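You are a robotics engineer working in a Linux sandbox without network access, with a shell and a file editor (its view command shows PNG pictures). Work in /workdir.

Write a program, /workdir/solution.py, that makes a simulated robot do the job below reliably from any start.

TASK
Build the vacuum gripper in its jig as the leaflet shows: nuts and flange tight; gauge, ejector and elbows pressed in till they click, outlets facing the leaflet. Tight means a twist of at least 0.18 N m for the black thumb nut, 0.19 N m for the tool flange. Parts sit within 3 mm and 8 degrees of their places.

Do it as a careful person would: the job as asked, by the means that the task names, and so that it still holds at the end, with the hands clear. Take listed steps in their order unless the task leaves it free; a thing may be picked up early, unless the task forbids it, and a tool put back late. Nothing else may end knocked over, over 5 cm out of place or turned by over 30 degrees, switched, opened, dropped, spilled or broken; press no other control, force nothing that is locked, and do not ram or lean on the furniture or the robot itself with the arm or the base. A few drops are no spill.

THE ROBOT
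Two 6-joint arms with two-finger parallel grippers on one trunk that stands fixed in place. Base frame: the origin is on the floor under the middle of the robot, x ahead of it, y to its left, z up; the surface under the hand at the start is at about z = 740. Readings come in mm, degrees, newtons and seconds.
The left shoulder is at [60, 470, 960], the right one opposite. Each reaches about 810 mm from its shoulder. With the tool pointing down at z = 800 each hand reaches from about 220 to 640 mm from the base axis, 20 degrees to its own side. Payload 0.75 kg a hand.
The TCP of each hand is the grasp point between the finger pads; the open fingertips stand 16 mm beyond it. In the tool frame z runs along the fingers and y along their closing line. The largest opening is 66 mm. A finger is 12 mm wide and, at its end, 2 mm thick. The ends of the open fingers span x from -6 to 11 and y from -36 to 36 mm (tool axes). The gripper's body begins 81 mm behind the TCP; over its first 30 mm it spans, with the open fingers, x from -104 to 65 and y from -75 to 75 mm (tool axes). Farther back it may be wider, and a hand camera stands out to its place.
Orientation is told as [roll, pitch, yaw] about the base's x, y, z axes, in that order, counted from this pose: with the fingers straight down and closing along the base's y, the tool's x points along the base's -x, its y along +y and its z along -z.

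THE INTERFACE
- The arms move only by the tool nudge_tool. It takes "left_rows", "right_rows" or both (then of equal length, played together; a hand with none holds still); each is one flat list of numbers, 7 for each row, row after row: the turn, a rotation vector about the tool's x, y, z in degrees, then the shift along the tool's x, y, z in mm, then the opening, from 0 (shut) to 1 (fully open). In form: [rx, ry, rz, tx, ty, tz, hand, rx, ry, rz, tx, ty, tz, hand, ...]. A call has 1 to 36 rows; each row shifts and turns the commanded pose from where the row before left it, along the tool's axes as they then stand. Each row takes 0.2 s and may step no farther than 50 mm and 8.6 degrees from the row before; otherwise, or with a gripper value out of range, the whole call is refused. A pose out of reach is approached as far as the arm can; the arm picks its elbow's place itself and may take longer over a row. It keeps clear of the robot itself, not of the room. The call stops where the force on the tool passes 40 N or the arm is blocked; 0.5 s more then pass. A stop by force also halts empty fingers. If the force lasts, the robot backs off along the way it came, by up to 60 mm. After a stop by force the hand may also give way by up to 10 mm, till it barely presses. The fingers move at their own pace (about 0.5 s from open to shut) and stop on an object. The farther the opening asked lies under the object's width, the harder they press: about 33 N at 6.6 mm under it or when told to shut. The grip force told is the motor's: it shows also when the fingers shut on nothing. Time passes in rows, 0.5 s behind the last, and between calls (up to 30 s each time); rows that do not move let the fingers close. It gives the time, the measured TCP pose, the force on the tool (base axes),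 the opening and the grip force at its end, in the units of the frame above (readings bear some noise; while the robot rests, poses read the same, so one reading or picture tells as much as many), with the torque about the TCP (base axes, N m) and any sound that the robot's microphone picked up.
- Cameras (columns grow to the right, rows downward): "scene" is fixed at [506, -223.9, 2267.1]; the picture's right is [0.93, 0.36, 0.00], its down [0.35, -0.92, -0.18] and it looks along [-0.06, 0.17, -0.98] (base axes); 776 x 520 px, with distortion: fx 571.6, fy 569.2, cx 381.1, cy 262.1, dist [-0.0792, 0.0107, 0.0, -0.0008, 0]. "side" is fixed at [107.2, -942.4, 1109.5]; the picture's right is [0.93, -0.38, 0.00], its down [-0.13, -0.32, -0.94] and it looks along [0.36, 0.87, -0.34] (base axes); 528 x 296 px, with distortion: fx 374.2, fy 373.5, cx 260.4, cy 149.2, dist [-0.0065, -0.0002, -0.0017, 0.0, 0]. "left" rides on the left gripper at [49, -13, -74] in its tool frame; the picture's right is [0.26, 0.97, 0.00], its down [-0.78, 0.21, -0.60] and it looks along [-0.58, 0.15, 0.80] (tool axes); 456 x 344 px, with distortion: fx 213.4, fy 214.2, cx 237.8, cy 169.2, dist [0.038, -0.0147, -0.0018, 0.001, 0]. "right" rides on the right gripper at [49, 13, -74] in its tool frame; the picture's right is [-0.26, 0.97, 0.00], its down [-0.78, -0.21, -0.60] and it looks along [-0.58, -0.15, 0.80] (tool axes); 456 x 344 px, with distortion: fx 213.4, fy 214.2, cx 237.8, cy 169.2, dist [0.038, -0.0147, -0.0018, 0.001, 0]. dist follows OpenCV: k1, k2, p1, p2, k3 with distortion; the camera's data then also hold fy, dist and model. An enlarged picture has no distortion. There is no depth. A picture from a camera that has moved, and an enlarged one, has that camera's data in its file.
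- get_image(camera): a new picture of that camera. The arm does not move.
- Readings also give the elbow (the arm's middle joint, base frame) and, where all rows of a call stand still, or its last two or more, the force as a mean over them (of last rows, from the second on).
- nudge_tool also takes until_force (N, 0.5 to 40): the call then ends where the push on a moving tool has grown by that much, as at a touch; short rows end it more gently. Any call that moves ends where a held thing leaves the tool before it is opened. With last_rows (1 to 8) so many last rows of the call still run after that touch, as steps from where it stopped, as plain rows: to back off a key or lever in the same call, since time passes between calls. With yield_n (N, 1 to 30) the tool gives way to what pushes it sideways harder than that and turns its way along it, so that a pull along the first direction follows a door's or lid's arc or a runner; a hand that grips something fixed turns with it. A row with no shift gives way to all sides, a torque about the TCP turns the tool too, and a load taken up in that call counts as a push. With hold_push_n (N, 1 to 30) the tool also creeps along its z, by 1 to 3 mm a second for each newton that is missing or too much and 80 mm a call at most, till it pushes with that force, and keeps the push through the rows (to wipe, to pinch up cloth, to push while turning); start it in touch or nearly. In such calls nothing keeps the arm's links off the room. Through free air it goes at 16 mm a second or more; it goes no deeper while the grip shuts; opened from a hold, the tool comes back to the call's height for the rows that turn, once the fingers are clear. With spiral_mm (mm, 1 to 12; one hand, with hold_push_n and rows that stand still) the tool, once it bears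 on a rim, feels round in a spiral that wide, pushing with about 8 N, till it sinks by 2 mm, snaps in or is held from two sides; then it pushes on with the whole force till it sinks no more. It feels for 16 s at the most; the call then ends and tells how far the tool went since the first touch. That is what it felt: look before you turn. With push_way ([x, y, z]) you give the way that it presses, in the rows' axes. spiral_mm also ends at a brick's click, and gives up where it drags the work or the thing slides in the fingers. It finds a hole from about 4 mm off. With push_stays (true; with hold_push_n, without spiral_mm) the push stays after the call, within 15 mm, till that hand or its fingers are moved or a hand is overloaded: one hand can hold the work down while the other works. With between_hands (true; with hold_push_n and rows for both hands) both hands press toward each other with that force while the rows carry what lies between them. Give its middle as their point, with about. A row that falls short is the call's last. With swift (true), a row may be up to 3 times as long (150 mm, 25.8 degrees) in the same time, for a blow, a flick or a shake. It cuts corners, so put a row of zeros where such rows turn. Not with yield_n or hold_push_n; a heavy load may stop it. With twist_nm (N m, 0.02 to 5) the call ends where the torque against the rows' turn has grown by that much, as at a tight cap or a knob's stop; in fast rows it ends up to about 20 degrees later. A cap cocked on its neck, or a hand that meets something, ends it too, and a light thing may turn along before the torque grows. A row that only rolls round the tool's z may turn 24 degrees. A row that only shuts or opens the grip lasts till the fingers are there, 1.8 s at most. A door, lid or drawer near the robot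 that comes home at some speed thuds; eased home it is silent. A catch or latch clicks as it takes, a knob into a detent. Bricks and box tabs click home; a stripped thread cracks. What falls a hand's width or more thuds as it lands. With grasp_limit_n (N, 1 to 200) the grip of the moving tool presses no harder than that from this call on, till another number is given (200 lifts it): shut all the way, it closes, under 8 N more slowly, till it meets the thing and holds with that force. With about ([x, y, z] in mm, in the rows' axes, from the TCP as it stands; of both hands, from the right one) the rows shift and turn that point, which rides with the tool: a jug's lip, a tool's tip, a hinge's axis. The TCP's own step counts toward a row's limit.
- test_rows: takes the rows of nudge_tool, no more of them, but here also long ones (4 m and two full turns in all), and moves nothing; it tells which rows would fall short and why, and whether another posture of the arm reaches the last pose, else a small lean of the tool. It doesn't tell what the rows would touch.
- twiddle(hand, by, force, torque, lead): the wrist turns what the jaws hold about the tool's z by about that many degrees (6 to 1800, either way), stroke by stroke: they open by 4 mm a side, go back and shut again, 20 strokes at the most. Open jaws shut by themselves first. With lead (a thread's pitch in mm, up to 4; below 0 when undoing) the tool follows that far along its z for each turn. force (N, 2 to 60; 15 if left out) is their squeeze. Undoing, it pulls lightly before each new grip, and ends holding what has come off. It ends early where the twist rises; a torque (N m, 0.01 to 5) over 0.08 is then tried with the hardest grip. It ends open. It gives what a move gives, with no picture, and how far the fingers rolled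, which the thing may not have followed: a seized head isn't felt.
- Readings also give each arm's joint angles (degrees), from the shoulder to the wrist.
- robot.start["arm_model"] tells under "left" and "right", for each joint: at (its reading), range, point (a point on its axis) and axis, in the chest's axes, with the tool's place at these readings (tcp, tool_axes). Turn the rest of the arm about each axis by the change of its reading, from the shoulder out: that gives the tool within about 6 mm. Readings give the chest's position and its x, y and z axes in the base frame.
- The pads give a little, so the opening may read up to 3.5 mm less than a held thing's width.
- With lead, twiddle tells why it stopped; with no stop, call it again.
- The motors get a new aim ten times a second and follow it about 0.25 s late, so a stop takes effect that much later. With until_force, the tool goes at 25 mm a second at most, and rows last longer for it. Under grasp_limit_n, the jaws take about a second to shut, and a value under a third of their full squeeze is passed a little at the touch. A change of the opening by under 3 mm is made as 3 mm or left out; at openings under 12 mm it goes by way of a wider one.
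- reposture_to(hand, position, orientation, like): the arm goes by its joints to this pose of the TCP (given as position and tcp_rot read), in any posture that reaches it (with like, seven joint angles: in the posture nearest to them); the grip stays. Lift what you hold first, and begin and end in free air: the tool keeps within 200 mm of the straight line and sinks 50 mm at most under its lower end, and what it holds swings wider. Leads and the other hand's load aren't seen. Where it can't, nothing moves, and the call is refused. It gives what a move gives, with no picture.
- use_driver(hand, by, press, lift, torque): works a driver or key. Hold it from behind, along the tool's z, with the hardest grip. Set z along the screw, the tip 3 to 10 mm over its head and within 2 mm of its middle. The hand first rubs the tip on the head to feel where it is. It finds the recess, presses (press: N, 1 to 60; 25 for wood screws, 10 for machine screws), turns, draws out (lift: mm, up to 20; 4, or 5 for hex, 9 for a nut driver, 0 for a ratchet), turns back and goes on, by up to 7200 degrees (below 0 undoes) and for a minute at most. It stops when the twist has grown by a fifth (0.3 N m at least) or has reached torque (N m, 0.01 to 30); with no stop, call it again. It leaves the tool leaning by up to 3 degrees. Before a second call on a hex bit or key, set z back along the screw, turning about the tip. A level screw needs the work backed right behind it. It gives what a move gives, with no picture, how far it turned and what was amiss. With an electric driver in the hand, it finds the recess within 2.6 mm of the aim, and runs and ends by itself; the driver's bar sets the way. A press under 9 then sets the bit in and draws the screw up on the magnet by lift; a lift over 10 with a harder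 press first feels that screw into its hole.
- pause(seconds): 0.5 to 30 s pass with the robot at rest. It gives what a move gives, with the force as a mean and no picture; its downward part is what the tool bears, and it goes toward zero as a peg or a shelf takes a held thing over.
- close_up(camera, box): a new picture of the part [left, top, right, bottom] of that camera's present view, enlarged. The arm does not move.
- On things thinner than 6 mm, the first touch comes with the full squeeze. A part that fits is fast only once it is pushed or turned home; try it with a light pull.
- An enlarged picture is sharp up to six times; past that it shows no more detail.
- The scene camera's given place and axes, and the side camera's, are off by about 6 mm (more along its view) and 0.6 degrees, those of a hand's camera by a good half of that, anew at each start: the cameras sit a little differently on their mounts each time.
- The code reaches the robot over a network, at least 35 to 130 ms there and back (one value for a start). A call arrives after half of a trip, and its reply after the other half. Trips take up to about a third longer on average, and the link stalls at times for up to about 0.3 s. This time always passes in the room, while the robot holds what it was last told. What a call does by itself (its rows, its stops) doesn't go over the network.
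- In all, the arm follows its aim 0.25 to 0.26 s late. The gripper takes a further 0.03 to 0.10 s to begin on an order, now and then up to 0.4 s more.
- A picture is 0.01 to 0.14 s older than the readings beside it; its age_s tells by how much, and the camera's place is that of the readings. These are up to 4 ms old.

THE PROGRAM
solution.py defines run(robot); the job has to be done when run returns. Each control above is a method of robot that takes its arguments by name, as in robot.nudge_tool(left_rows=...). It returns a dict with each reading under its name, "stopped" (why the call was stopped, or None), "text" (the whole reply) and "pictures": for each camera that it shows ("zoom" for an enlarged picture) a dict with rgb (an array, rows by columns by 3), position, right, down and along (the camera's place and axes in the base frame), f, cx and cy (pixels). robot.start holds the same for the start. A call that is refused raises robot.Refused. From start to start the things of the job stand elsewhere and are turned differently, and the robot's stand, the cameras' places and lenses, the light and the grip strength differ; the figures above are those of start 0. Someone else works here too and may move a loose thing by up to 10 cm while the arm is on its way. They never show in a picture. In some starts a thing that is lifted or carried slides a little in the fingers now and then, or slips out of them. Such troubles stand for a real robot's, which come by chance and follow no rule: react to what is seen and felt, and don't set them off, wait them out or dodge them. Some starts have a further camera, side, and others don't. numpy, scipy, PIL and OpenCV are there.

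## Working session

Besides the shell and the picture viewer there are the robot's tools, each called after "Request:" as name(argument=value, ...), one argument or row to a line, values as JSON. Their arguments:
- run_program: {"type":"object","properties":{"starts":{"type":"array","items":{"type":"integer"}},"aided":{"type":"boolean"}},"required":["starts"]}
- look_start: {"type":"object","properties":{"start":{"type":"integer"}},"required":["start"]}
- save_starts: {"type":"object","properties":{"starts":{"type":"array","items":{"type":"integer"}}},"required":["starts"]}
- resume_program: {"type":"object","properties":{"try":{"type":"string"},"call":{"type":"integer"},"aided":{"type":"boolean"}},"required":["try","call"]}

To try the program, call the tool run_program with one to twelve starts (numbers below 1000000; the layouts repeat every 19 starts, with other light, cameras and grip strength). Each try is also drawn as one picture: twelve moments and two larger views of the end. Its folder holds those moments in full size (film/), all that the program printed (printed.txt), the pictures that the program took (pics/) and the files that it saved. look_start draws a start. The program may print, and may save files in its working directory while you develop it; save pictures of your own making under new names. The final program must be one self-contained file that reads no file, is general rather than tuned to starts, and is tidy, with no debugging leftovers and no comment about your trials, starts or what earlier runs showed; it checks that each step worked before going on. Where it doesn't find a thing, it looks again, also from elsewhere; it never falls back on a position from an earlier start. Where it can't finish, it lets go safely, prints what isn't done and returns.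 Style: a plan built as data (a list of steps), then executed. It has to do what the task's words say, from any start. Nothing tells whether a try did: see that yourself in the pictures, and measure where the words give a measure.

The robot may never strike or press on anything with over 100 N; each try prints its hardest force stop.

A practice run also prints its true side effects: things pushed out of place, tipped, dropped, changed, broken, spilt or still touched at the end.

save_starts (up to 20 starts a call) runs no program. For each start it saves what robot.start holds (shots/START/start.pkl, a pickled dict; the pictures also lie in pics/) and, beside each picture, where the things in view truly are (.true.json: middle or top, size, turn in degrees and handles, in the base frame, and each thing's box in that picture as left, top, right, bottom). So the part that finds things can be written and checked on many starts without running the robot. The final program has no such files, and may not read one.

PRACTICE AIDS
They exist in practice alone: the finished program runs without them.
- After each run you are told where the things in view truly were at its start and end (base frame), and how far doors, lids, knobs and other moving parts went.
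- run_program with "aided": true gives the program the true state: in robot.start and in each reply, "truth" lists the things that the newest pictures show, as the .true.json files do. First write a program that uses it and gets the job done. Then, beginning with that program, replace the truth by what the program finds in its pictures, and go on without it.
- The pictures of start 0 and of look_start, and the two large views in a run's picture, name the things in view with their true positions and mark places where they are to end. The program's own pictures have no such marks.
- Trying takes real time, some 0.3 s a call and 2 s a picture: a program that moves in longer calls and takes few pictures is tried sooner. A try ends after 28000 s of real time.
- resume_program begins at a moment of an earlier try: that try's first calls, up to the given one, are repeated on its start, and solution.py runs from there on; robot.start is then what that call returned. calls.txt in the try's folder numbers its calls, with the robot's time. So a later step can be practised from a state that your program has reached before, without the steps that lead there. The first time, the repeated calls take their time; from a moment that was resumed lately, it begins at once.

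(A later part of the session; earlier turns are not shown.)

```bash
cd /workdir; cat src/e_arm.py
```

```text
# ---------------------------------------------------------------------------- the arms

UPPER_ARM, FOREARM, TOOL = 305.8, 300.0, 200.0
JOINT_RANGE = np.array([[-100, -60, 17, -115, 14, -165], [100, 80, 150, 115, 121, 165]])
PLAY = np.array([0.28, 0.8, 0.25, 0.08, 0.05, 0.2])
SAG = np.array([0.0, 0.5, 0.3, 0.0, 0.3, 0.0])
STIFFNESS = np.array([43.0, 265.0, 227.0, 10.4, 37.0, 10.4])  # N m for each radian
OPEN = 66.0


def forward(q):
    """The tool's pose from the shoulder; q may be a stack of joint angles."""
    q = np.moveaxis(q, -1, 0)
    return (turn('z', q[0]) @ turn('y', q[1]) @ shift(z=UPPER_ARM) @ turn('y', q[2]) @ shift(z=FOREARM)
            @ turn('z', q[3]) @ turn('y', q[4]) @ turn('z', q[5]) @ shift(z=TOOL))


def backward(T):
    """The joint angles for a pose from the shoulder. Out of reach, the elbow angle is negative."""
    x, y, z = np.moveaxis(T[..., :3, 3] - TOOL * T[..., :3, 2], -1, 0)
    cosine = (x * x + y * y + z * z - UPPER_ARM ** 2 - FOREARM ** 2) / (2 * UPPER_ARM * FOREARM)
    elbow = np.arccos(np.clip(cosine, -1, 1))
    shoulder = np.arctan2(np.hypot(x, y), z) - np.arctan2(FOREARM * np.sin(elbow), UPPER_ARM + FOREARM * np.cos(elbow))
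    swing, shoulder, elbow = np.degrees([np.arctan2(y, x), shoulder, elbow])
    M = turn('y', -shoulder - elbow) @ turn('z', -swing) @ T
    wrist = np.degrees([np.arctan2(M[..., 1, 2], M[..., 0, 2]), np.arccos(np.clip(M[..., 2, 2], -1, 1)),
                        np.arctan2(M[..., 2, 1], -M[..., 2, 0])])
    return np.stack([swing, shoulder, np.where(cosine > 1, -90.0, elbow), *wrist], -1)


def strain(q):
    """Zero for an easy posture, growing toward the joints' limits and infinite beyond them."""
    room = np.minimum(q - JOINT_RANGE[0], JOINT_RANGE[1] - q)
    cost = (np.clip(1 - room / np.array([15, 5, 28, 40, 18, 30]), 0, 1) ** 2).sum(-1)
    return np.where(room.min(-1) < 0, np.inf, cost)


class Arm:
    """One arm. Its joints have offsets, found by calibration, and play, taken up by leading the command."""

    def __init__(self, robot, side):
        self.robot, self.side, self.sign = robot, side, 1 if side == 'left' else -1
        self.shoulder = np.add(robot.start['arm_model'][side]['point'][1], robot.start['chest position']) - BENCH
        self.read(robot.start)
        self.lens = View.of(robot.start['pictures'][side])
        self.errors, self.sightings = np.zeros(17), []
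        self.told_mount = inverse(self.hand) @ self.lens.T
        self.bench_colour = np.array(BEIGE)
        self.lead, self.excess, self.opening = np.zeros(6), np.zeros(6), OPEN
        self.load, self.mishaps = None, []

    def read(self, reply):
        self.reply = reply
        rotation = Rotation.from_euler('xyz', reply[f'{self.side}_tcp_rot'], degrees=True).as_matrix()
        self.q = backward(pose(rotation, reply[f'{self.side}_position'] - BENCH - self.shoulder) @ DOWN)
        self.width, self.force, self.moment = (reply[f'{self.side}_{name}'] for name in ('width', 'force', 'moment'))
        self.clicked = any('snap' in line or 'click' in line for line in reply['text'].splitlines() if 'heard' in line)

    def place_of(self, q, errors=None):
        """Where the hand truly is at these joint readings."""
        errors = self.errors if errors is None else errors
        return shift(*self.shoulder + errors[6:9]) @ forward(q + errors[:6] + self.droop(q, errors))

    def joints_for(self, T):
        q = backward(shift(*-self.shoulder - self.errors[6:9]) @ T) - self.errors[:6]
        return q - self.droop(q, self.errors)

    @staticmethod
    def droop(q, errors):
        """The bend of shoulder and elbow under the arm's own weight."""
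        upper, fore = np.sin(np.radians(q[..., 1])), np.sin(np.radians(q[..., 1] + q[..., 2]))
        return np.stack([0 * upper, errors[15] * (upper + 0.6 * fore), errors[16] * fore, *[0 * upper] * 3], -1)

    @property
    def hand(self):
        return self.place_of(self.q)

    @property
    def mount(self):
        return self.told_mount @ from_twist(self.errors[9:15])

    # ------------------------------------------------------------------------ moving

    @staticmethod
    def rows_for(commands, opening):
        """The rows between these commanded joint angles; a step that is too long for one row is split."""
        poses, rows = forward(np.array(commands) - SAG), []
        for step in inverse(poses[:-1]) @ poses[1:]:
            twist = to_twist(step)
            count = int(max(norm(twist[:3]) / 49.0, norm(twist[3:]) / 8.5)) + 1
            for k in range(count):
                part = to_twist(inverse(from_twist(twist * k / count)) @ from_twist(twist * (k + 1) / count))
                rows += [*part[3:], *part[:3], np.clip(opening / OPEN, 0, 1)]
        return [float(value) for value in rows]

    def send(self, commands, **options):
        self.read(self.robot.nudge_tool(**{f'{self.side}_rows': self.rows_for(commands, self.opening)}, **options))
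        self.lead = commands[-1] - self.q

    def follow(self, path, opening=None, **options):
        """Plays a list of joint readings, one to a row; tells whether it was stopped.

        What the joints fall short of, beyond their play, adds up in excess.
        """
        self.opening = self.opening if opening is None else opening
        for first in range(0, len(path), 32):
            before, at, lead, way = self.q, self.q, self.lead, np.zeros(6)
            commands = [at + lead]
            for q in path[first:first + 32]:
                moving = abs(q - at) > 0.03
                way = np.where(moving, np.sign(q - at), way)
                lead = np.where(moving, way * np.maximum(way * lead, 0.7 * PLAY), lead)
                at = np.where(moving, q, at)
                commands.append(q + lead)
            self.send(commands, **options)
            went = (way != 0) & (abs(self.q - before) > 0.15)
            lead = np.where(went, way * PLAY, np.clip(self.lead, -2 * PLAY, 2 * PLAY))
            self.lead, self.excess = lead, self.excess + self.lead - lead
            if self.reply['stopped']:
                self.excess = np.zeros(6)
                return True
        return False

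    def move(self, path, opening=None):
        """Follows a path through free air."""
        stopped = self.follow(path, opening)
        self.excess = np.zeros(6)
        if stopped:
            raise Trouble('the hand met something')

    def relax(self):
        """Takes back the push that has built up against something."""
        self.send(np.linspace(self.q + self.lead + self.excess, self.q, 4))
        self.lead, self.excess = np.zeros(6), np.zeros(6)

    def grip(self, opening):
        self.follow([self.q], opening)

    def spaced(self, start, goal, pace=32.0):
        """Rows for a move by the joints."""
        trail = forward(np.linspace(start, goal, 9))
        steps = np.array([to_twist(step) for step in inverse(trail[:-1]) @ trail[1:]])
        count = 8 * max(norm(steps[:, :3]).max() / pace, norm(steps[:, 3:]).max() / 5.5)
        return list(np.linspace(start, goal, int(count) + 2)[1:])

    def straight(self, goal, pace=12.0, start=None):
        """Rows for a straight move of the hand."""
        start = self.hand if start is None else start
        step = to_twist(inverse(start) @ goal)
        count = int(max(norm(step[:3]) / pace, norm(step[3:]) / 5.0)) + 1
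        path = self.joints_for(np.array([between(start, goal, (k + 1) / count) for k in range(count)]))
        if path[:, 2].min() < 4:
            raise Trouble('out of reach')
        return list(path)

    def miss(self, goal, point):
        hand = self.hand
        return np.r_[carry(goal, point) - carry(hand, point), to_twist(goal @ inverse(hand))[3:]]

    def slopes(self, point):
        """How a point of the hand shifts, and the hand turns, for each degree of each joint."""
        return np.array([self.miss(T, point) for T in self.place_of(self.q + 0.1 * np.eye(6))]).T / 0.1

    def correction(self, goal, point, weights):
        """Joint readings that bring a point of the hand to its goal, sparing joints that would have to reverse."""
        slopes, wanted = self.slopes(point) * weights[:, None], self.miss(goal, point) * weights
        damping = np.full(6, 0.02)
        for _ in range(3):
            change = np.linalg.solve(slopes.T @ slopes + np.diag(damping), slopes.T @ wanted)
            slack = np.maximum(0.7 * PLAY - np.sign(change) * self.lead, 0)
            damping = np.maximum(damping, 0.05 * slack / (abs(change) + 0.02) * (slopes ** 2).sum(0) * (slack > abs(change)))
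        return self.q + change

    def settle(self, goal, point=TIP, across=0.8, along=1.5, angle=1.2, tries=5):
        """Corrects until the point is within these bounds of its goal; tells whether it got there."""
        weights = 1 / np.array([across, across, along, angle, angle, angle])
        for attempt in range(tries + 1):
            miss = self.miss(goal, point) * weights
            if max(norm(miss[:2]), abs(miss[2]), norm(miss[3:])) < 1:
                return True
            if attempt < tries:
                self.follow(self.spaced(self.q, self.q + 0.8 * (self.correction(goal, point, weights) - self.q), 12.0))
        return False

    def lower(self, goal, point, pace=1.5, patience=7.0):
        """Lowers a point of the hand step by step, steering it over its goal, till it is there or sinks no more.

        Gives the height that is left.
        """
        weights, idle = 1 / np.array([0.5, 0.5, 1.0, 1.5, 1.5, 1.5]), 0.0
        height = lowest = -self.miss(goal, point)[2]
        while height > 0.4 and idle < (patience if self.force[2] < 9 else 3):
            step = min(pace, height + 0.5)
            aim = shift(z=height - step) @ between(shift(z=-height) @ self.hand, goal, 0.7)
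            if self.follow(self.spaced(self.q, self.correction(aim, point, weights), 12.0)):
                break
            height = -self.miss(goal, point)[2]
            lowest, idle = (height, 0.0) if height < lowest - 0.7 else (lowest, idle + step)
        return height

    def press(self, point, most=31.0, step=2.0):
        """Pushes a point of the hand straight down, harder and harder; tells whether something clicked."""
        start, weights = self.hand, 1 / np.array([0.5, 0.5, 1.0, 1.5, 1.5, 1.5])
        self.lead, self.excess = self.lead + self.excess, np.zeros(6)
        for _ in range(int(1.6 * most / step)):
            slopes, miss = self.slopes(point), self.miss(start, point) * [1, 1, 0, 1, 1, 1]
            harder = -np.degrees(np.degrees(slopes[2]) * step / 1000 / STIFFNESS)
            back = np.linalg.lstsq(slopes * weights[:, None], miss * weights, rcond=1e-3)[0]
            self.send([self.q + self.lead, self.q + self.lead + harder + back])
            if self.reply['stopped']:
                self.lead = np.zeros(6)
            if self.clicked or self.reply['stopped'] or self.force[2] > most or norm(miss[:2]) > 5:
                break
        clicked = self.clicked
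        self.relax()
        return clicked or self.clicked

    # ------------------------------------------------------------------------ keeping clear

    @staticmethod
    def balls(hands, width, load=None):
        balls = gripper_balls(round(width))
        if load is not None:
            points = carry(load.T, load.shape.skin)
            balls = np.vstack([balls, np.c_[points, np.ones(len(points))]])
        centres = np.concatenate([carry(T, balls[:, :3]) for T in hands])
        return centres, np.tile(balls[:, 3], len(hands))

    def room(self, hands, width, things, load=None, limit=60.0):
        centres, radii = self.balls(hands, width, load)
        return clearance(centres, radii, things, min(limit, (centres[:, 2] - radii).min()))

    def body_room(self, postures, width):
        """The gap to the robot's body: the true one or the one that its controller reckons with, whichever is less."""
        hands = np.concatenate([self.place_of(postures), self.place_of(postures - SAG, np.zeros(17))])
        hands = hands[hands[:, 0, 3] < 400]
        return clearance(*self.balls(hands, width), [BODY], 30.0) if len(hands) else 30.0

    def raised(self, q, height, radius=590.0):
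        """The posture with hand and load that high at least and the wrist drawn in to that distance at most."""
        T = self.place_of(q)
        T[2, 3] += max(0.0, height - self.balls([T], OPEN, self.load)[0][:, 2].min())
        wrist = T[:3, 3] - TOOL * T[:3, 2] - self.shoulder
        span = np.sqrt(max(radius ** 2 - wrist[2] ** 2, 1e4))
        T[:2, 3] -= wrist[:2] * max(0.0, 1 - span / norm(wrist[:2]))
        return self.joints_for(T).clip(*JOINT_RANGE)

    def travel(self, goal, things, opening=None):
        """Goes to a posture through free air, by the lowest way that keeps well clear."""
        if strain(goal) == np.inf:
            raise Trouble('out of reach')
        width, ends = max(self.width, opening or 0), np.array([self.q, goal])
        ends_room, ends_body = self.room(self.place_of(ends), width, things, self.load, 25.0), self.body_room(ends, width)
        routes = [[self.raised(self.q, *way), self.raised(goal, *way), goal]
                  for way in ((110, 590), (160, 590), (210, 580), (160, 480), (240, 480), (280, 420))]
        if norm(self.place_of(goal)[:3, 3] - self.hand[:3, 3]) < 90:
            routes.insert(0, [goal])
        best = -np.inf, None
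        for route in routes:
            legs = [(a, b) for a, b in zip([self.q] + route, route) if abs(a - b).max() > 0.05] or [(goal, goal)]
            trail = np.array([q for a, b in legs for q in self.spaced(a, b, 14.0)])
            hands = self.place_of(trail)
            apart = np.minimum(norm(hands[:, :3, 3] - self.hand[:3, 3]), norm(hands[:, :3, 3] - hands[-1, :3, 3]))
            needs = np.minimum(ends_room - 4 + 0.25 * apart, 30.0).round(-1).clip(ends_room - 4)
            spare = min(self.room(hands[needs == need], width, things, self.load) - need for need in set(needs))
            spare = min(spare, self.body_room(trail, width) - min(ends_body, 20.0) + 2)
            best = max(best, (spare, legs), key=lambda item: item[0])
            if spare >= 0:
                break
        if best[0] < -8:
            raise Trouble('no clear way')
        self.move([q for a, b in best[1] for q in self.spaced(a, b)], opening)

    def tucked(self, swing):
        return self.joints_for(shift(*self.shoulder[:2]) @ turn('z', swing) @ shift(360, 0, 280) @ DOWN)

    def park(self):
        """Swings the arm out to its side, clear of the other arm and of the scene camera's view."""
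        if self.sign * self.q[0] < 80:
            way = [self.q, self.raised(self.q, 170), self.tucked(self.q[0]), self.tucked(88 * self.sign)]
            self.move([q for a, b in zip(way, way[1:]) for q in self.spaced(a, b, 38.0)])

    def wake(self):
        if self.sign * self.q[0] > 40:
            self.move(self.spaced(self.q, self.tucked(10 * self.sign), 42.0))

    # ------------------------------------------------------------------------ seeing

    def look(self, things, points=None):
        """A picture of the hand camera, enlarged round the points if any, placed by the calibration."""
        if points is None:
            picture = self.robot.get_image(camera=self.side)['pictures'][self.side]
        else:
            self.lens.T = self.hand @ self.mount
            pixels, size = self.lens.project(points).reshape(-1, 2), self.lens.size
            half = np.clip((np.ptp(pixels, axis=0) / size).max() * 0.55 + 0.03, 0.17, 0.5) * size
            middle = np.clip((pixels.min(0) + pixels.max(0)) / 2, half, size - half)
            window = [float(value) for value in (*(middle - half), *(middle + half))]
            picture = self.robot.close_up(camera=self.side, box=window)['pictures']['zoom']
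        view = View.of(picture)
        view.T, view.q, view.width = self.hand @ self.mount, self.q, self.width
        pixels = np.stack(np.meshgrid(*(np.linspace(5, n - 5, 30) for n in view.size)), -1).reshape(-1, 2)
        spots = view.on_plane(pixels)
        bare = cast(view.eye, view.rays(pixels), things)[2] < 0
        bare &= (abs(spots[:, 0] - 520) < 270) & (abs(spots[:, 1]) < 620)
        if bare.sum() > 25:
            colours = view.sample(pixels[bare], view.rgb)
            self.bench_colour = np.median(colours[colours.sum(1) >= np.percentile(colours.sum(1), 35)], 0)
        view.balance(self.bench_colour)
        return view

    # ------------------------------------------------------------------------ calibrating

    def viewpoints(self, jig, things, count):
        """Postures, as different as can be, from which the hand camera sees much of the jig."""
        random = np.random.default_rng(0).uniform(-1, 1, (6, 1500))
        aims = jig.T[:3, 3] + [-70, 110 * self.sign, 200] + random[:3].T * [130, 230, 45]
        hands = turn('z', 95 * random[3] - 40 * self.sign) @ turn('y', 28 * random[4]) @ turn('x', 25 * random[5]) @ DOWN
        hands[:, :3, 3] = aims
        marks = carry(jig.T, [(0, y, 20) for y in range(-180, 181, 30)])
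        choices = []
        for hand, q in zip(hands, self.joints_for(hands)):
            self.lens.T = hand @ self.mount
            pixels = self.lens.project(marks)
            seen = self.lens.holds(pixels, 25) & (pixels[:, 1] < 110 + 1.4 * np.maximum(70 - abs(pixels[:, 0] - 240), 0))
            if seen.sum() >= 6 and strain(q) < 0.7 and hand[0, 3] > 270 and self.room([hand], OPEN, things, limit=70) >= 60:
                choices.append((seen.sum() * self.lens.scale(marks[seen].mean(0)), q))
        if len(choices) < count:
            raise Trouble('no view of the jig')
        pool = np.array([q for _, q in sorted(choices, key=lambda item: -item[0])])
        chosen = [pool[0]]
        while len(chosen) < count:
            apart = norm((pool[:, None] - chosen) / [12, 20, 25, 25, 25, 60]).min(1)
            chosen.append(pool[apart.argmax()])
        ordered = [chosen.pop(0)]
        while chosen:
            ordered.append(chosen.pop(int(norm(np.array(chosen) - ordered[-1]).argmin())))
        return ordered

    def sight(self, view, jig, things):
        """Adds the camera's pose as the jig shows it, and fits the arm's errors to all such sightings."""
        unsure = len(self.sightings) < 3
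        view.T = self.place_of(view.q) @ self.mount
        others = things + [fingers(self.place_of(view.q), view.width)]
        fits = []
        for roll in (0, -3, 3, -6, 6) if unsure else (0,):
            guess = jig.at(view.T @ turn('z', roll) @ inverse(view.T) @ jig.T)
            fit = track([view], guess, others, (15, 15, 15, 5, 5, 3), view.T, search=60 if unsure else 25, reach=7)
            fits.append(track([view], jig.at(fit.T), others, (9, 9, 9, 3, 3, 3), view.T, reach=3))
        fit = max(fits, key=lambda fit: fit.share * fit.count)
        if fit.share > 0.55 and fit.count > 60:
            self.learn(view.q, jig.T @ inverse(fit.T) @ view.T, fit, 0.3, 0.05)
        return fit

    def sight_fingers(self, views):
        """Adds the camera's place on the hand as the fingertips show it."""
        hand, width = self.hand, views[0].width
        for view in views:
            view.T = hand @ self.mount
        fit = track(views, fingers(hand, width, 0, 1), [fingers(hand, width, 1)], (3, 3, 3, 0.4, 0.4, 0.4), views[0].T, reach=4)
        if fit.share > 0.5:
            self.learn(None, inverse(fit.T) @ views[0].T, fit, 0.15, 0.1)
        return fit

    def learn(self, q, seen, fit, blur, turn_blur):
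        """Fits the arm's errors to all sightings: joint offsets, shoulder place, camera mount and droop."""
        covariance = inverse(fit.information + 1e-4 * np.eye(6)) + np.diag([blur] * 3 + [turn_blur] * 3) ** 2
        self.sightings.append((q, seen, np.linalg.cholesky(inverse(covariance)).T))
        usual = np.array([2.5] * 6 + [12, 12, 6] + [4, 4, 6, 0.45, 0.45, 0.45] + [0.4, 0.4])

        def misfit(errors):
            mount = self.told_mount @ from_twist(errors[9:15])
            return np.concatenate([root @ to_twist(inverse(mount if q is None else self.place_of(q, errors) @ mount) @ seen)
                                   for q, seen, root in self.sightings] + [errors / usual])

        result = least_squares(misfit, self.errors, loss='soft_l1', f_scale=2.0, x_scale=usual)
        self.errors, self.residuals = result.x, result.fun[:-len(usual)].reshape(-1, 6)
```

```bash
cd /workdir; cat src/g_cell.py
```

```text
# ---------------------------------------------------------------------------- the plan

@dataclass(frozen=True)
class Step:
    """What to do with which kind of part, and where along the jig."""
    action: str
    kind: str = ''
    y: float = 0.0

    def __str__(self):
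        return f'{self.action} the {self.kind} at {self.y:+.0f} mm' if self.kind else self.action.replace('_', ' ')


@dataclass(frozen=True)
class Seat:
    """The height of a part's place, and how far over that the part enters it and is let go."""
    height: float
    entry: float
    loose: float = 0.0


SEATS = {'plunger': Seat(8, 27), 'spring': Seat(36, 69, 15), 'bar': Seat(68, 37), 'nut': Seat(88, 17, 9),
         'flange': Seat(76, 12, 5), 'gauge': Seat(76, 12, 1), 'ejector': Seat(76, 12, 1), 'elbow': Seat(76, 12, 1)}
PITCH = {'nut': 1.5, 'flange': 1.25}
INNER_FIRST = (-45, 45, -135, 135)
PLAN = [
    Step('look_round'), Step('make_room'),
    *(Step('place', 'plunger', y) for y in INNER_FIRST),
    *(Step('place', 'spring', y) for y in INNER_FIRST),
    Step('place', 'bar'),
    *(Step(action, 'nut', y) for y in INNER_FIRST for action in ('place', 'tighten')),
    Step('place', 'flange'), Step('tighten', 'flange'),
    *(Step(action, kind, y) for kind, y in (('gauge', 90), ('ejector', -90), ('elbow', 177), ('elbow', -177))
      for action in ('place', 'press')),
    Step('stand_back'),
]
PLACINGS = [step for step in PLAN if step.action == 'place']


# ---------------------------------------------------------------------------- knowing the bench

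class Cell:
    """The two arms and what is known about the things on the bench."""

    def __init__(self, robot):
        self.robot = robot
        self.arms = [Arm(robot, 'left'), Arm(robot, 'right')]
        self.jig, self.near_edge = None, AREA[0][0]
        self.things, self.placed = [], {}

    def besides(self, *things):
        return [thing for thing in self.things if thing not in things]

    def loose(self, *kinds):
        return [thing for thing in self.besides(*self.placed.values()) if thing.kind in (kinds or COUNTS)]

    def goal(self, step):
        return self.jig.T @ shift(0, step.y, SEATS[step.kind].height)

    def foreseen(self, steps):
        """The parts of these steps, in their places."""
        return [self.placed.get(step) or Thing(step.kind, SHAPES[step.kind], self.goal(step)) for step in steps]

    def use(self, arm):
        """Gets this arm ready and the others out of the way."""
        for other in self.arms:
            if other is not arm:
                other.park()
        if arm:
            arm.wake()

    def survey(self):
        """Maps the bench with the scene camera."""
        self.use(None)
        view = scan(self.robot)
        survey = Survey(view)
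        self.jig = self.jig or find_large(view, 'jig', (-3, 0, 3), [])[0]
        for thing in (self.jig, *self.placed.values()):
            survey.accept(thing, 7)
        holder = find_large(view, 'holder', range(-12, 13, 4), survey.things)[0]
        survey.accept(holder, 7)
        wanted = {kind: sum(step.kind == kind and step not in self.placed for step in PLACINGS) for kind in COUNTS}
        if wanted.pop('bar'):
            survey.accept(find_bar(view, survey.things)[0], 7)
        survey.accept(survey.find_leaflet(), 15)
        for part in survey.find_parts(wanted):
            for _ in range(2 if gap_between(part, [self.jig, holder], 1.0) < -0.5 else 0):
                part.T = bedded(part, [self.jig, holder])
                part.T = track([view], part, [thing for thing in survey.things if thing is not part], (2, 2, 0.01, 2, 2, 5)).T
        self.things, self.near_edge = survey.things, survey.near_edge

    def calibrate(self, arm):
        self.use(arm)
        views = []
        for q in arm.viewpoints(self.jig, self.things, 10):
            arm.travel(q, self.things, OPEN)
            views.append(arm.look(self.scenery(arm)))
            arm.sight(views[-1], self.jig, self.besides(self.jig))
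        arm.sight_fingers(views)

    def scenery(self, arm, *without):
        held = [arm.load.at(arm.hand @ arm.load.T)] if arm.load else []
        return [*self.besides(*without), *held, fingers(arm.hand, arm.width)]

    def measure(self, arm, part, search):
        """Measures a part at rest with the hand camera. It may be propped up on something."""
        margins = np.array([-search, search])[:, None, None] * [1, 1, 0]
        view, others = arm.look(self.scenery(arm), carry(part.T, part.shape.corners) + margins), self.scenery(arm, part)
        yaw, tip = 0.01 if is_round(part) else 8, 0.4 if tilt(part.T) < 3 else 3
        fit = track([view], part, others, (search / 2, search / 2, 0.7, tip, tip, yaw), search=search)
        if fit.share < 0.75:
            propped = track([view], part.at(fit.T), others, (5, 5, 4, 10, 10, yaw), reach=4)
            fit = propped if propped.share > fit.share + 0.12 else fit
        if fit.share < 0.45:
            raise Trouble(f'the {part.kind} is not where it was')
        part.T = fit.T

    def inspect(self, arm, grasp):
        """Measures the part in the fingers."""
        if abs(arm.width + 1.4 - grasp.width) > 4.5:
            raise Trouble(f'the {arm.load.kind} is not held as planned')
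        part = arm.load.at(arm.hand @ arm.load.T)
        view = arm.look(self.scenery(arm), carry(part.T, part.shape.corners))
        others, frame = [*self.things, fingers(arm.hand, arm.width)], arm.hand @ shift(*TIP)
        fit = track([view], part, others, (1.2, 0.5, 1.0, 1.0, 1.5, 1.0), frame)
        if fit.share < 0.7:
            slid = track([view], part, others, (5, 0.7, 5, 3, 10, 3), frame, search=10, reach=4)
            fit = slid if slid.share > fit.share + 0.1 else fit
        if fit.share < 0.4:
            raise Trouble(f'the {part.kind} has moved in the fingers')
        arm.load.T = inverse(arm.hand) @ fit.T

    def locate(self, arm, goal):
        """A place in the jig or on the bar as this arm sees it from here, which takes out what its calibration left."""
        placed = list(self.placed.values())
        hosts = placed[8:] if len(placed) > 8 else [self.jig, *placed[:4]]
        work = Thing('work', Shape(*(solid.moved(thing.T) for thing in hosts for solid in thing.shape.solids)), np.eye(4))
        view = arm.look(self.scenery(arm))
        fit = track([view], work, self.scenery(arm, *hosts), (2.5, 2.5, 1.5, 0.5, 0.5, 0.5), shift(*goal[:3, 3]), reach=4)
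        return fit.T @ goal if fit.share > 0.45 else goal

    def confirm(self, arm, part, goal):
        """Looks whether a part sits at its goal; gives how far it is over it."""
        goal = self.locate(arm, goal)
        seen = part.at(goal)
        view = arm.look(self.scenery(arm), carry(goal, part.shape.corners))
        fit = track([view], seen, self.scenery(arm, part), (1, 1, 3, 1.5, 1.5, 0.01 if is_round(seen) else 5), goal, reach=3)
        off = to_twist(inverse(goal) @ fit.T)
        if fit.share < 0.45 or norm(off[:3]) > 3 or norm(off[3:]) > 7:
            raise Trouble(f'the {part.kind} does not sit in its place')
        return off[2]
```

```bash
cd /workdir; cat src/i_builder.py src/j_run.py
```

```text
# ---------------------------------------------------------------------------- handling the parts

PROBES = [(0.0, 0.0)] * 2 + [radius * turn('z', angle)[:2, 0] for radius, angles in
                             ((1.6, (0, 180, 90, 270)), (2.6, (45, 225, 135, 315))) for angle in angles]


class Builder(Router):
    """Carries out the steps of the plan."""

    def __init__(self, robot):
        super().__init__(robot)
        self.attempt = None

    def opening_for(self, hands, grasp, part):
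        """The widest opening for a grasp that keeps the fingers clear of everything else."""
        gaps = {spare: clearance(*Arm.balls(hands, grasp.opening(spare)), self.besides(part), 8.0) for spare in (14, 10, 7)}
        return grasp.opening(max(gaps, key=lambda spare: min(gaps[spare], spare / 2)))

    def reach_for(self, arm, part, grasp, search):
        """Measures a part from over it and shuts the fingers on it."""
        self.use(arm)
        self.attempt = arm, part.T @ grasp.hand
        opening = self.opening_for(approach(part.T @ grasp.hand, 45), grasp, part)
        arm.travel(arm.joints_for(part.T @ grasp.hand @ shift(z=-HOVER)), self.things, opening)
        self.measure(arm, part, search)
        goal = part.T @ grasp.hand
        near = shift(z=8) @ goal @ shift(z=-8)
        arm.move(arm.straight(near))
        arm.settle(near, along=3)
        arm.move(arm.straight(shift(z=5) @ goal, 6))
        arm.lower(goal, TIP, 2.5)
        arm.settle(goal, across=1.2, tries=3)
        if norm(arm.miss(goal, TIP)[:3]) > 4:
            raise Trouble(f'the fingers did not get round the {part.kind}')
        arm.grip(0)
        held = inverse(arm.hand) @ part.T
        arm.load = part.at(shift(y=-(held @ grasp.hand)[1, 3]) @ held)
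        self.things.remove(part)

    def let_go(self, arm, grasp, T):
        """Opens the fingers and backs off from the held part, which is left at T."""
        part, arm.load = arm.load.at(T), None
        self.things.append(part)
        arm.relax()
        arm.grip(self.opening_for(approach(arm.hand, 15), grasp, part))
        arm.move(arm.straight(arm.hand @ shift(z=-HOVER)))
        return part

    def bring(self, arm, grasp, goal, height):
        """Carries the held part to that height over its goal and measures it again in the fingers."""
        self.attempt = arm, goal @ inverse(arm.load.T)
        arm.travel(arm.joints_for(shift(z=height + 14) @ goal @ inverse(arm.load.T)), self.things)
        self.inspect(arm, grasp)
        over = shift(z=height) @ goal @ inverse(arm.load.T)
        arm.move(arm.straight(over))
        arm.settle(over, arm.load.T[:3, 3], across=1.2, along=3)

    def set_down(self, arm, grasp, place):
        self.bring(arm, grasp, place, 10)
        arm.lower(shift(z=-5) @ place @ inverse(arm.load.T), arm.load.T[:3, 3], 2.0, 5.0)
        return self.let_go(arm, grasp, place)

    def insert(self, arm, grasp, place):
        """Lowers the held part to where it sits loosely in its place. If it lands on the rim, it tries round about."""
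        kind = arm.load.kind
        rim = SEATS[kind].entry - SEATS[kind].loose
        self.bring(arm, grasp, place, rim + 9)
        for attempt, offset in enumerate(PROBES):
            if attempt:
                self.inspect(arm, grasp)
            if attempt < 2:
                seen = self.locate(arm, place)
            hand, point = shift(*offset) @ seen @ inverse(arm.load.T), arm.load.T[:3, 3]
            arm.settle(shift(z=rim + 4) @ hand, point, across=0.7, along=2.5)
            beyond = 0.0 if kind == 'spring' else 3.0
            if arm.lower(shift(z=-beyond) @ hand, point, 1.5 if rim < 15 else 2.5) - beyond < 3:
                return self.let_go(arm, grasp, place)
            arm.relax()
            arm.move(arm.straight(shift(z=rim + 9 + arm.miss(hand, point)[2]) @ arm.hand, 6))
        raise Trouble(f'the {kind} does not go in')

    def transfer(self, part, hop):
        """Takes a part one hop further."""
        arm, part.T = hop.arm, hop.start
        self.reach_for(arm, part, hop.grasp, 16)
        arm.move(arm.straight(shift(z=40) @ arm.hand))
        self.inspect(arm, hop.grasp)
        return (self.insert if hop.last or on_the_bar(hop.end) else self.set_down)(arm, hop.grasp, hop.end)

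    def pull(self, bar, hop):
        """Slides the bar along the bench by one end."""
        arm = hop.arm
        self.reach_for(arm, bar, hop.grasp, 16)
        way = shift(*(hop.end - hop.start)[:3, 3])
        arm.move(arm.straight(shift(z=4) @ arm.hand))
        arm.move(arm.straight(way @ arm.hand))
        arm.lower(shift(z=-6) @ way @ bar.T @ hop.grasp.hand, TIP, 2.0, 5.0)
        self.let_go(arm, hop.grasp, way @ bar.T)

    def move_aside(self, part):
        """Takes a part to a free place from which it gets to its own; tells whether that could be done."""
        step = [step for step in PLACINGS if step.kind == part.kind][-1]
        hops = self.route([part], step, aside=True)[2]
        if hops:
            self.transfer(part, hops[0])
        return bool(hops)

    def free_hands(self):
        """Sets down what a hand still holds, on a free place if it can, and opens the fingers."""
        for arm in self.arms:
            arm.excess = np.zeros(6)
            if arm.load and arm.width > 3:
                arm.move(arm.straight(shift(z=40) @ arm.hand))
                step = [step for step in PLACINGS if step.kind == arm.load.kind][-1]
                held = Grasp(inverse(arm.load.T), arm.width + 1.4)
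                places = self.relays(arm.load, step, self.things, [held])
                try:
                    self.set_down(arm, held, cheapest_place(places, self.arms.index(arm)))
                except Trouble:
                    arm.lower(shift(z=-250) @ arm.hand, TIP, 3.0)
                    arm.relax()
            arm.load = None
            if arm.opening == 0:
                arm.grip(min(arm.width + 12, OPEN))

    def recover(self):
        if self.attempt:
            self.attempt[0].mishaps.append(self.attempt[1])
        self.attempt = None
        self.free_hands()
        self.survey()

    # ------------------------------------------------------------------------ the actions of the plan

    def look_round(self, _):
        self.survey()
        for arm in self.arms:
            self.calibrate(arm)

    def stand_back(self, _):
        self.use(None)

    def make_room(self, _):
        """Moves away the parts that lie on the jig or would be hard to take once the work stands in it."""
        for part in self.loose():
            step = [step for step in PLACINGS if step.kind == part.kind][-1]
            gap = gap_between(part, [self.jig], 90.0)
            if part.kind in ('plunger', 'bar') or gap >= 90:
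                continue
            if gap < 2 or self.route([part], step, self.bench_at(step, part))[0] > self.route([part], step, aside=True)[0] + 0.5:
                self.move_aside(part)

    def place(self, step):
        for _ in range(8):
            parts = self.loose(step.kind)
            if not parts:
                raise Trouble(f'no {step.kind} was found')
            cost, part, hops = self.route(parts, step)
            sliding, pulls = self.slide(part, step) if step.kind == 'bar' and cost > HOP_COST else (np.inf, [])
            if sliding < cost:
                self.pull(part, pulls[0])
            elif not hops:
                wanted = parts + (self.lanes() if step.kind == 'bar' else [])
                neighbours = [other for other in self.loose() if other not in parts and gap_between(other, wanted, 60.0) < 60]
                neighbours.sort(key=lambda other: gap_between(other, wanted, 60.0))
                if not any(self.move_aside(other) for other in neighbours if other.kind != 'bar'):
                    raise Trouble(f'no hand can take the {step.kind} to its place')
            else:
                part = self.transfer(part, hops[0])
                if hops[0].last:
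                    part.T = shift(z=-SEATS['spring'].loose) @ part.T if step.kind == 'spring' else part.T
                    self.confirm(hops[0].arm, part, part.T)
                    self.placed[step] = part
                    return
        raise Trouble(f'the {step.kind} was handed on too often')

    def press(self, step):
        key = Step('place', step.kind, step.y)
        part, goal = self.placed[key], self.goal(step)
        holds = Stations(step.kind, [part.T], self.arms, self.besides(part))
        hops = find_route(holds, holds)[0]
        if not hops:
            raise Trouble(f'no hand can get at the {step.kind}')
        arm, grasp, part.T = hops[0].arm, hops[0].grasp, hops[0].start
        self.reach_for(arm, part, grasp, 5)
        try:
            self.inspect(arm, grasp)
            held, point = arm.hand @ arm.load.T, arm.load.T[:3, 3]
            facing = pose((hops[0].start if is_round(part) else goal)[:3, :3], held[:3, 3])
            arm.settle(facing @ inverse(arm.load.T), point, across=1.5, along=3, angle=1.5, tries=3)
            clicked = arm.press(point)
        finally:
            self.placed[key] = self.let_go(arm, grasp, goal)
        if not clicked:
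            raise Trouble(f'the {step.kind} did not click')
        self.confirm(arm, self.placed[key], goal)

    def stroke(self, arm, grasp, part):
        """The yaws, from first to last, of the longest clockwise stroke that an arm can give a part in a grasp."""
        yaws = np.arange(-360, 361, 5.0)
        hands = shift(*part.T[:3, 3]) @ turn('z', yaws) @ grasp.hand
        postures = arm.joints_for(shift(z=8) @ hands)
        good = (strain(postures) < 1.0) & (strain(arm.joints_for(shift(z=-10) @ hands)) < 1.0)
        things = [thing for thing in self.things if norm(thing.T[:2, 3] - part.T[:2, 3]) > 10 and thing.kind != 'bar']
        for k in np.flatnonzero(good):
            good[k] = arm.room(hands[k:k + 1], grasp.opening(12), things, limit=5.0) > 2
        best, first = (0, 0), 0
        for k in range(len(yaws)):
            if not good[k]:
                first = k + 1
            elif k and abs(postures[k] - postures[k - 1]).max() > 25:
                first = k
            best = max(best, (k - first, first))
        return yaws[best[1] + best[0]], yaws[best[1]]

    def tighten(self, step):
        part, options = self.placed[Step('place', step.kind, step.y)], []
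        for arm, grasp in itertools.product(self.arms, GRASPS[step.kind]):
            lean = 180 - tilt(grasp.hand)
            first, last = self.stroke(arm, grasp, part) if lean < 46 else (0, 0)
            for yaw in sorted(np.arange(last, first, 10), key=lambda yaw: abs(yaw - (first + last) / 2)):
                hover = shift(*part.T[:3, 3]) @ turn('z', yaw) @ grasp.hand @ shift(z=-HOVER)
                if strain(arm.joints_for(hover)) < 2 and first - last >= 30:
                    options.append((min(first - last, 200) - 2 * lean + 40 * (lean < 1), arm, grasp, hover, (first, last)))
                    break
        if not options:
            raise Trouble(f'no hand can turn the {step.kind}')
        _, arm, grasp, hover, yaws = max(options, key=lambda option: option[0])
        self.use(arm)
        arm.travel(arm.joints_for(hover), self.things, grasp.opening(12))
        seat = self.locate(arm, self.goal(step))
        Screwing(arm, grasp, seat, part.T[2, 3] - self.goal(step)[2, 3], PITCH[step.kind]).run(*yaws)
        part.T = self.goal(step)
        arm.travel(arm.joints_for(hover), self.things)
        if self.confirm(arm, part, part.T) > 2:
            raise Trouble(f'the {step.kind} is not home')


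class Screwing:
    """Turns a part, which stands rise over its seat, home and tight, stroke by stroke."""

    def __init__(self, arm, grasp, seat, rise, pitch):
        self.arm, self.grasp, self.seat, self.rise, self.pitch = arm, grasp, seat, rise, pitch
        self.centre = carry(inverse(grasp.hand), [0, 0, carry(grasp.hand, TIP)[2]])

    def hand_at(self, yaw, lift=0.0):
        return shift(*self.seat[:3, 3] + (self.rise + lift) * UP) @ turn('z', yaw) @ self.grasp.hand

    def yaw(self, near):
        return near + wrap(heading((self.arm.hand @ inverse(self.grasp.hand))[:, 0]) - near)

    def twist(self):
        axis = self.arm.hand[:3, 2]
        return axis @ self.arm.moment / axis[2]

    def swing(self, start, end, lift=0.0, **options):
        """Turns the hand about the part's axis: by its last joint alone if it is upright. Tells whether it was stopped."""
        arm, upright = self.arm, self.grasp.hand[2, 2] < -0.999
        shares = np.linspace(0, 1, int(abs(end - start) / (7.5 if upright else 5.0)) + 2)[1:]
        if upright:
            return arm.follow([arm.q + [0, 0, 0, 0, 0, (start - end) * share] for share in shares], **options)
        hands = [self.hand_at(start + (end - start) * share, lift * min(4 * share, 1)) for share in shares]
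        return arm.follow(list(arm.joints_for(np.array(hands))), **options)

    def run(self, first, last):
        arm, opening, turned = self.arm, self.grasp.opening(12), 0.0
        yaw = self.yaw((first + last) / 2)
        arm.move(arm.straight(self.hand_at(yaw, 12)))
        arm.settle(self.hand_at(yaw, 9), self.centre, across=1.5, along=3)
        limit = 360 * self.rise / self.pitch + 900
        while turned < limit:
            self.swing(yaw, first, 5)
            arm.excess = np.zeros(6)
            arm.lower(self.hand_at(first, 0.5), self.centre, 3.0)
            arm.settle(self.hand_at(first), self.centre, across=1.0, along=1.7, angle=2.0)
            arm.grip(0)
            if abs(arm.width + 1.4 - self.grasp.width) > 4.5:
                raise Trouble('the fingers missed what they were to turn')
            yaw = start = self.yaw(first)
            while yaw > last + 6:
                stopped = self.swing(yaw, last, twist_nm=0.12)
                yaw = self.yaw((yaw + last) / 2)
                for _ in range(8 if stopped else 0):
                    self.swing(yaw, yaw - 3)
                    yaw = self.yaw(yaw)
                    if self.twist() > 0.4:
                        arm.grip(opening)
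                        return arm.move(arm.straight(arm.hand @ shift(z=-30)))
            turned += start - yaw
            self.rise = max(self.rise - (start - yaw) * self.pitch / 360, 0)
            arm.grip(opening)
        raise Trouble('it does not get tight')

# ---------------------------------------------------------------------------- the job

TRIES = 5


def perform(builder, step):
    """Carries out a step; after trouble it frees the hands, looks again and tries anew. Tells whether it got done."""
    for attempt in range(TRIES):
        try:
            if attempt:
                builder.recover()
            getattr(builder, step.action)(step)
            return True
        except (Trouble, builder.robot.Refused) as trouble:
            print(f'{step}: {trouble}')
    return False


def work(builder, steps):
    for index, step in enumerate(steps):
        if not perform(builder, step):
            print('Not done:', '; '.join(str(step) for step in steps[index:] if step.kind))
            builder.free_hands()
            builder.use(None)
            return
    print('The vacuum gripper is built.')


def run(robot):
    work(Builder(robot), PLAN)
```

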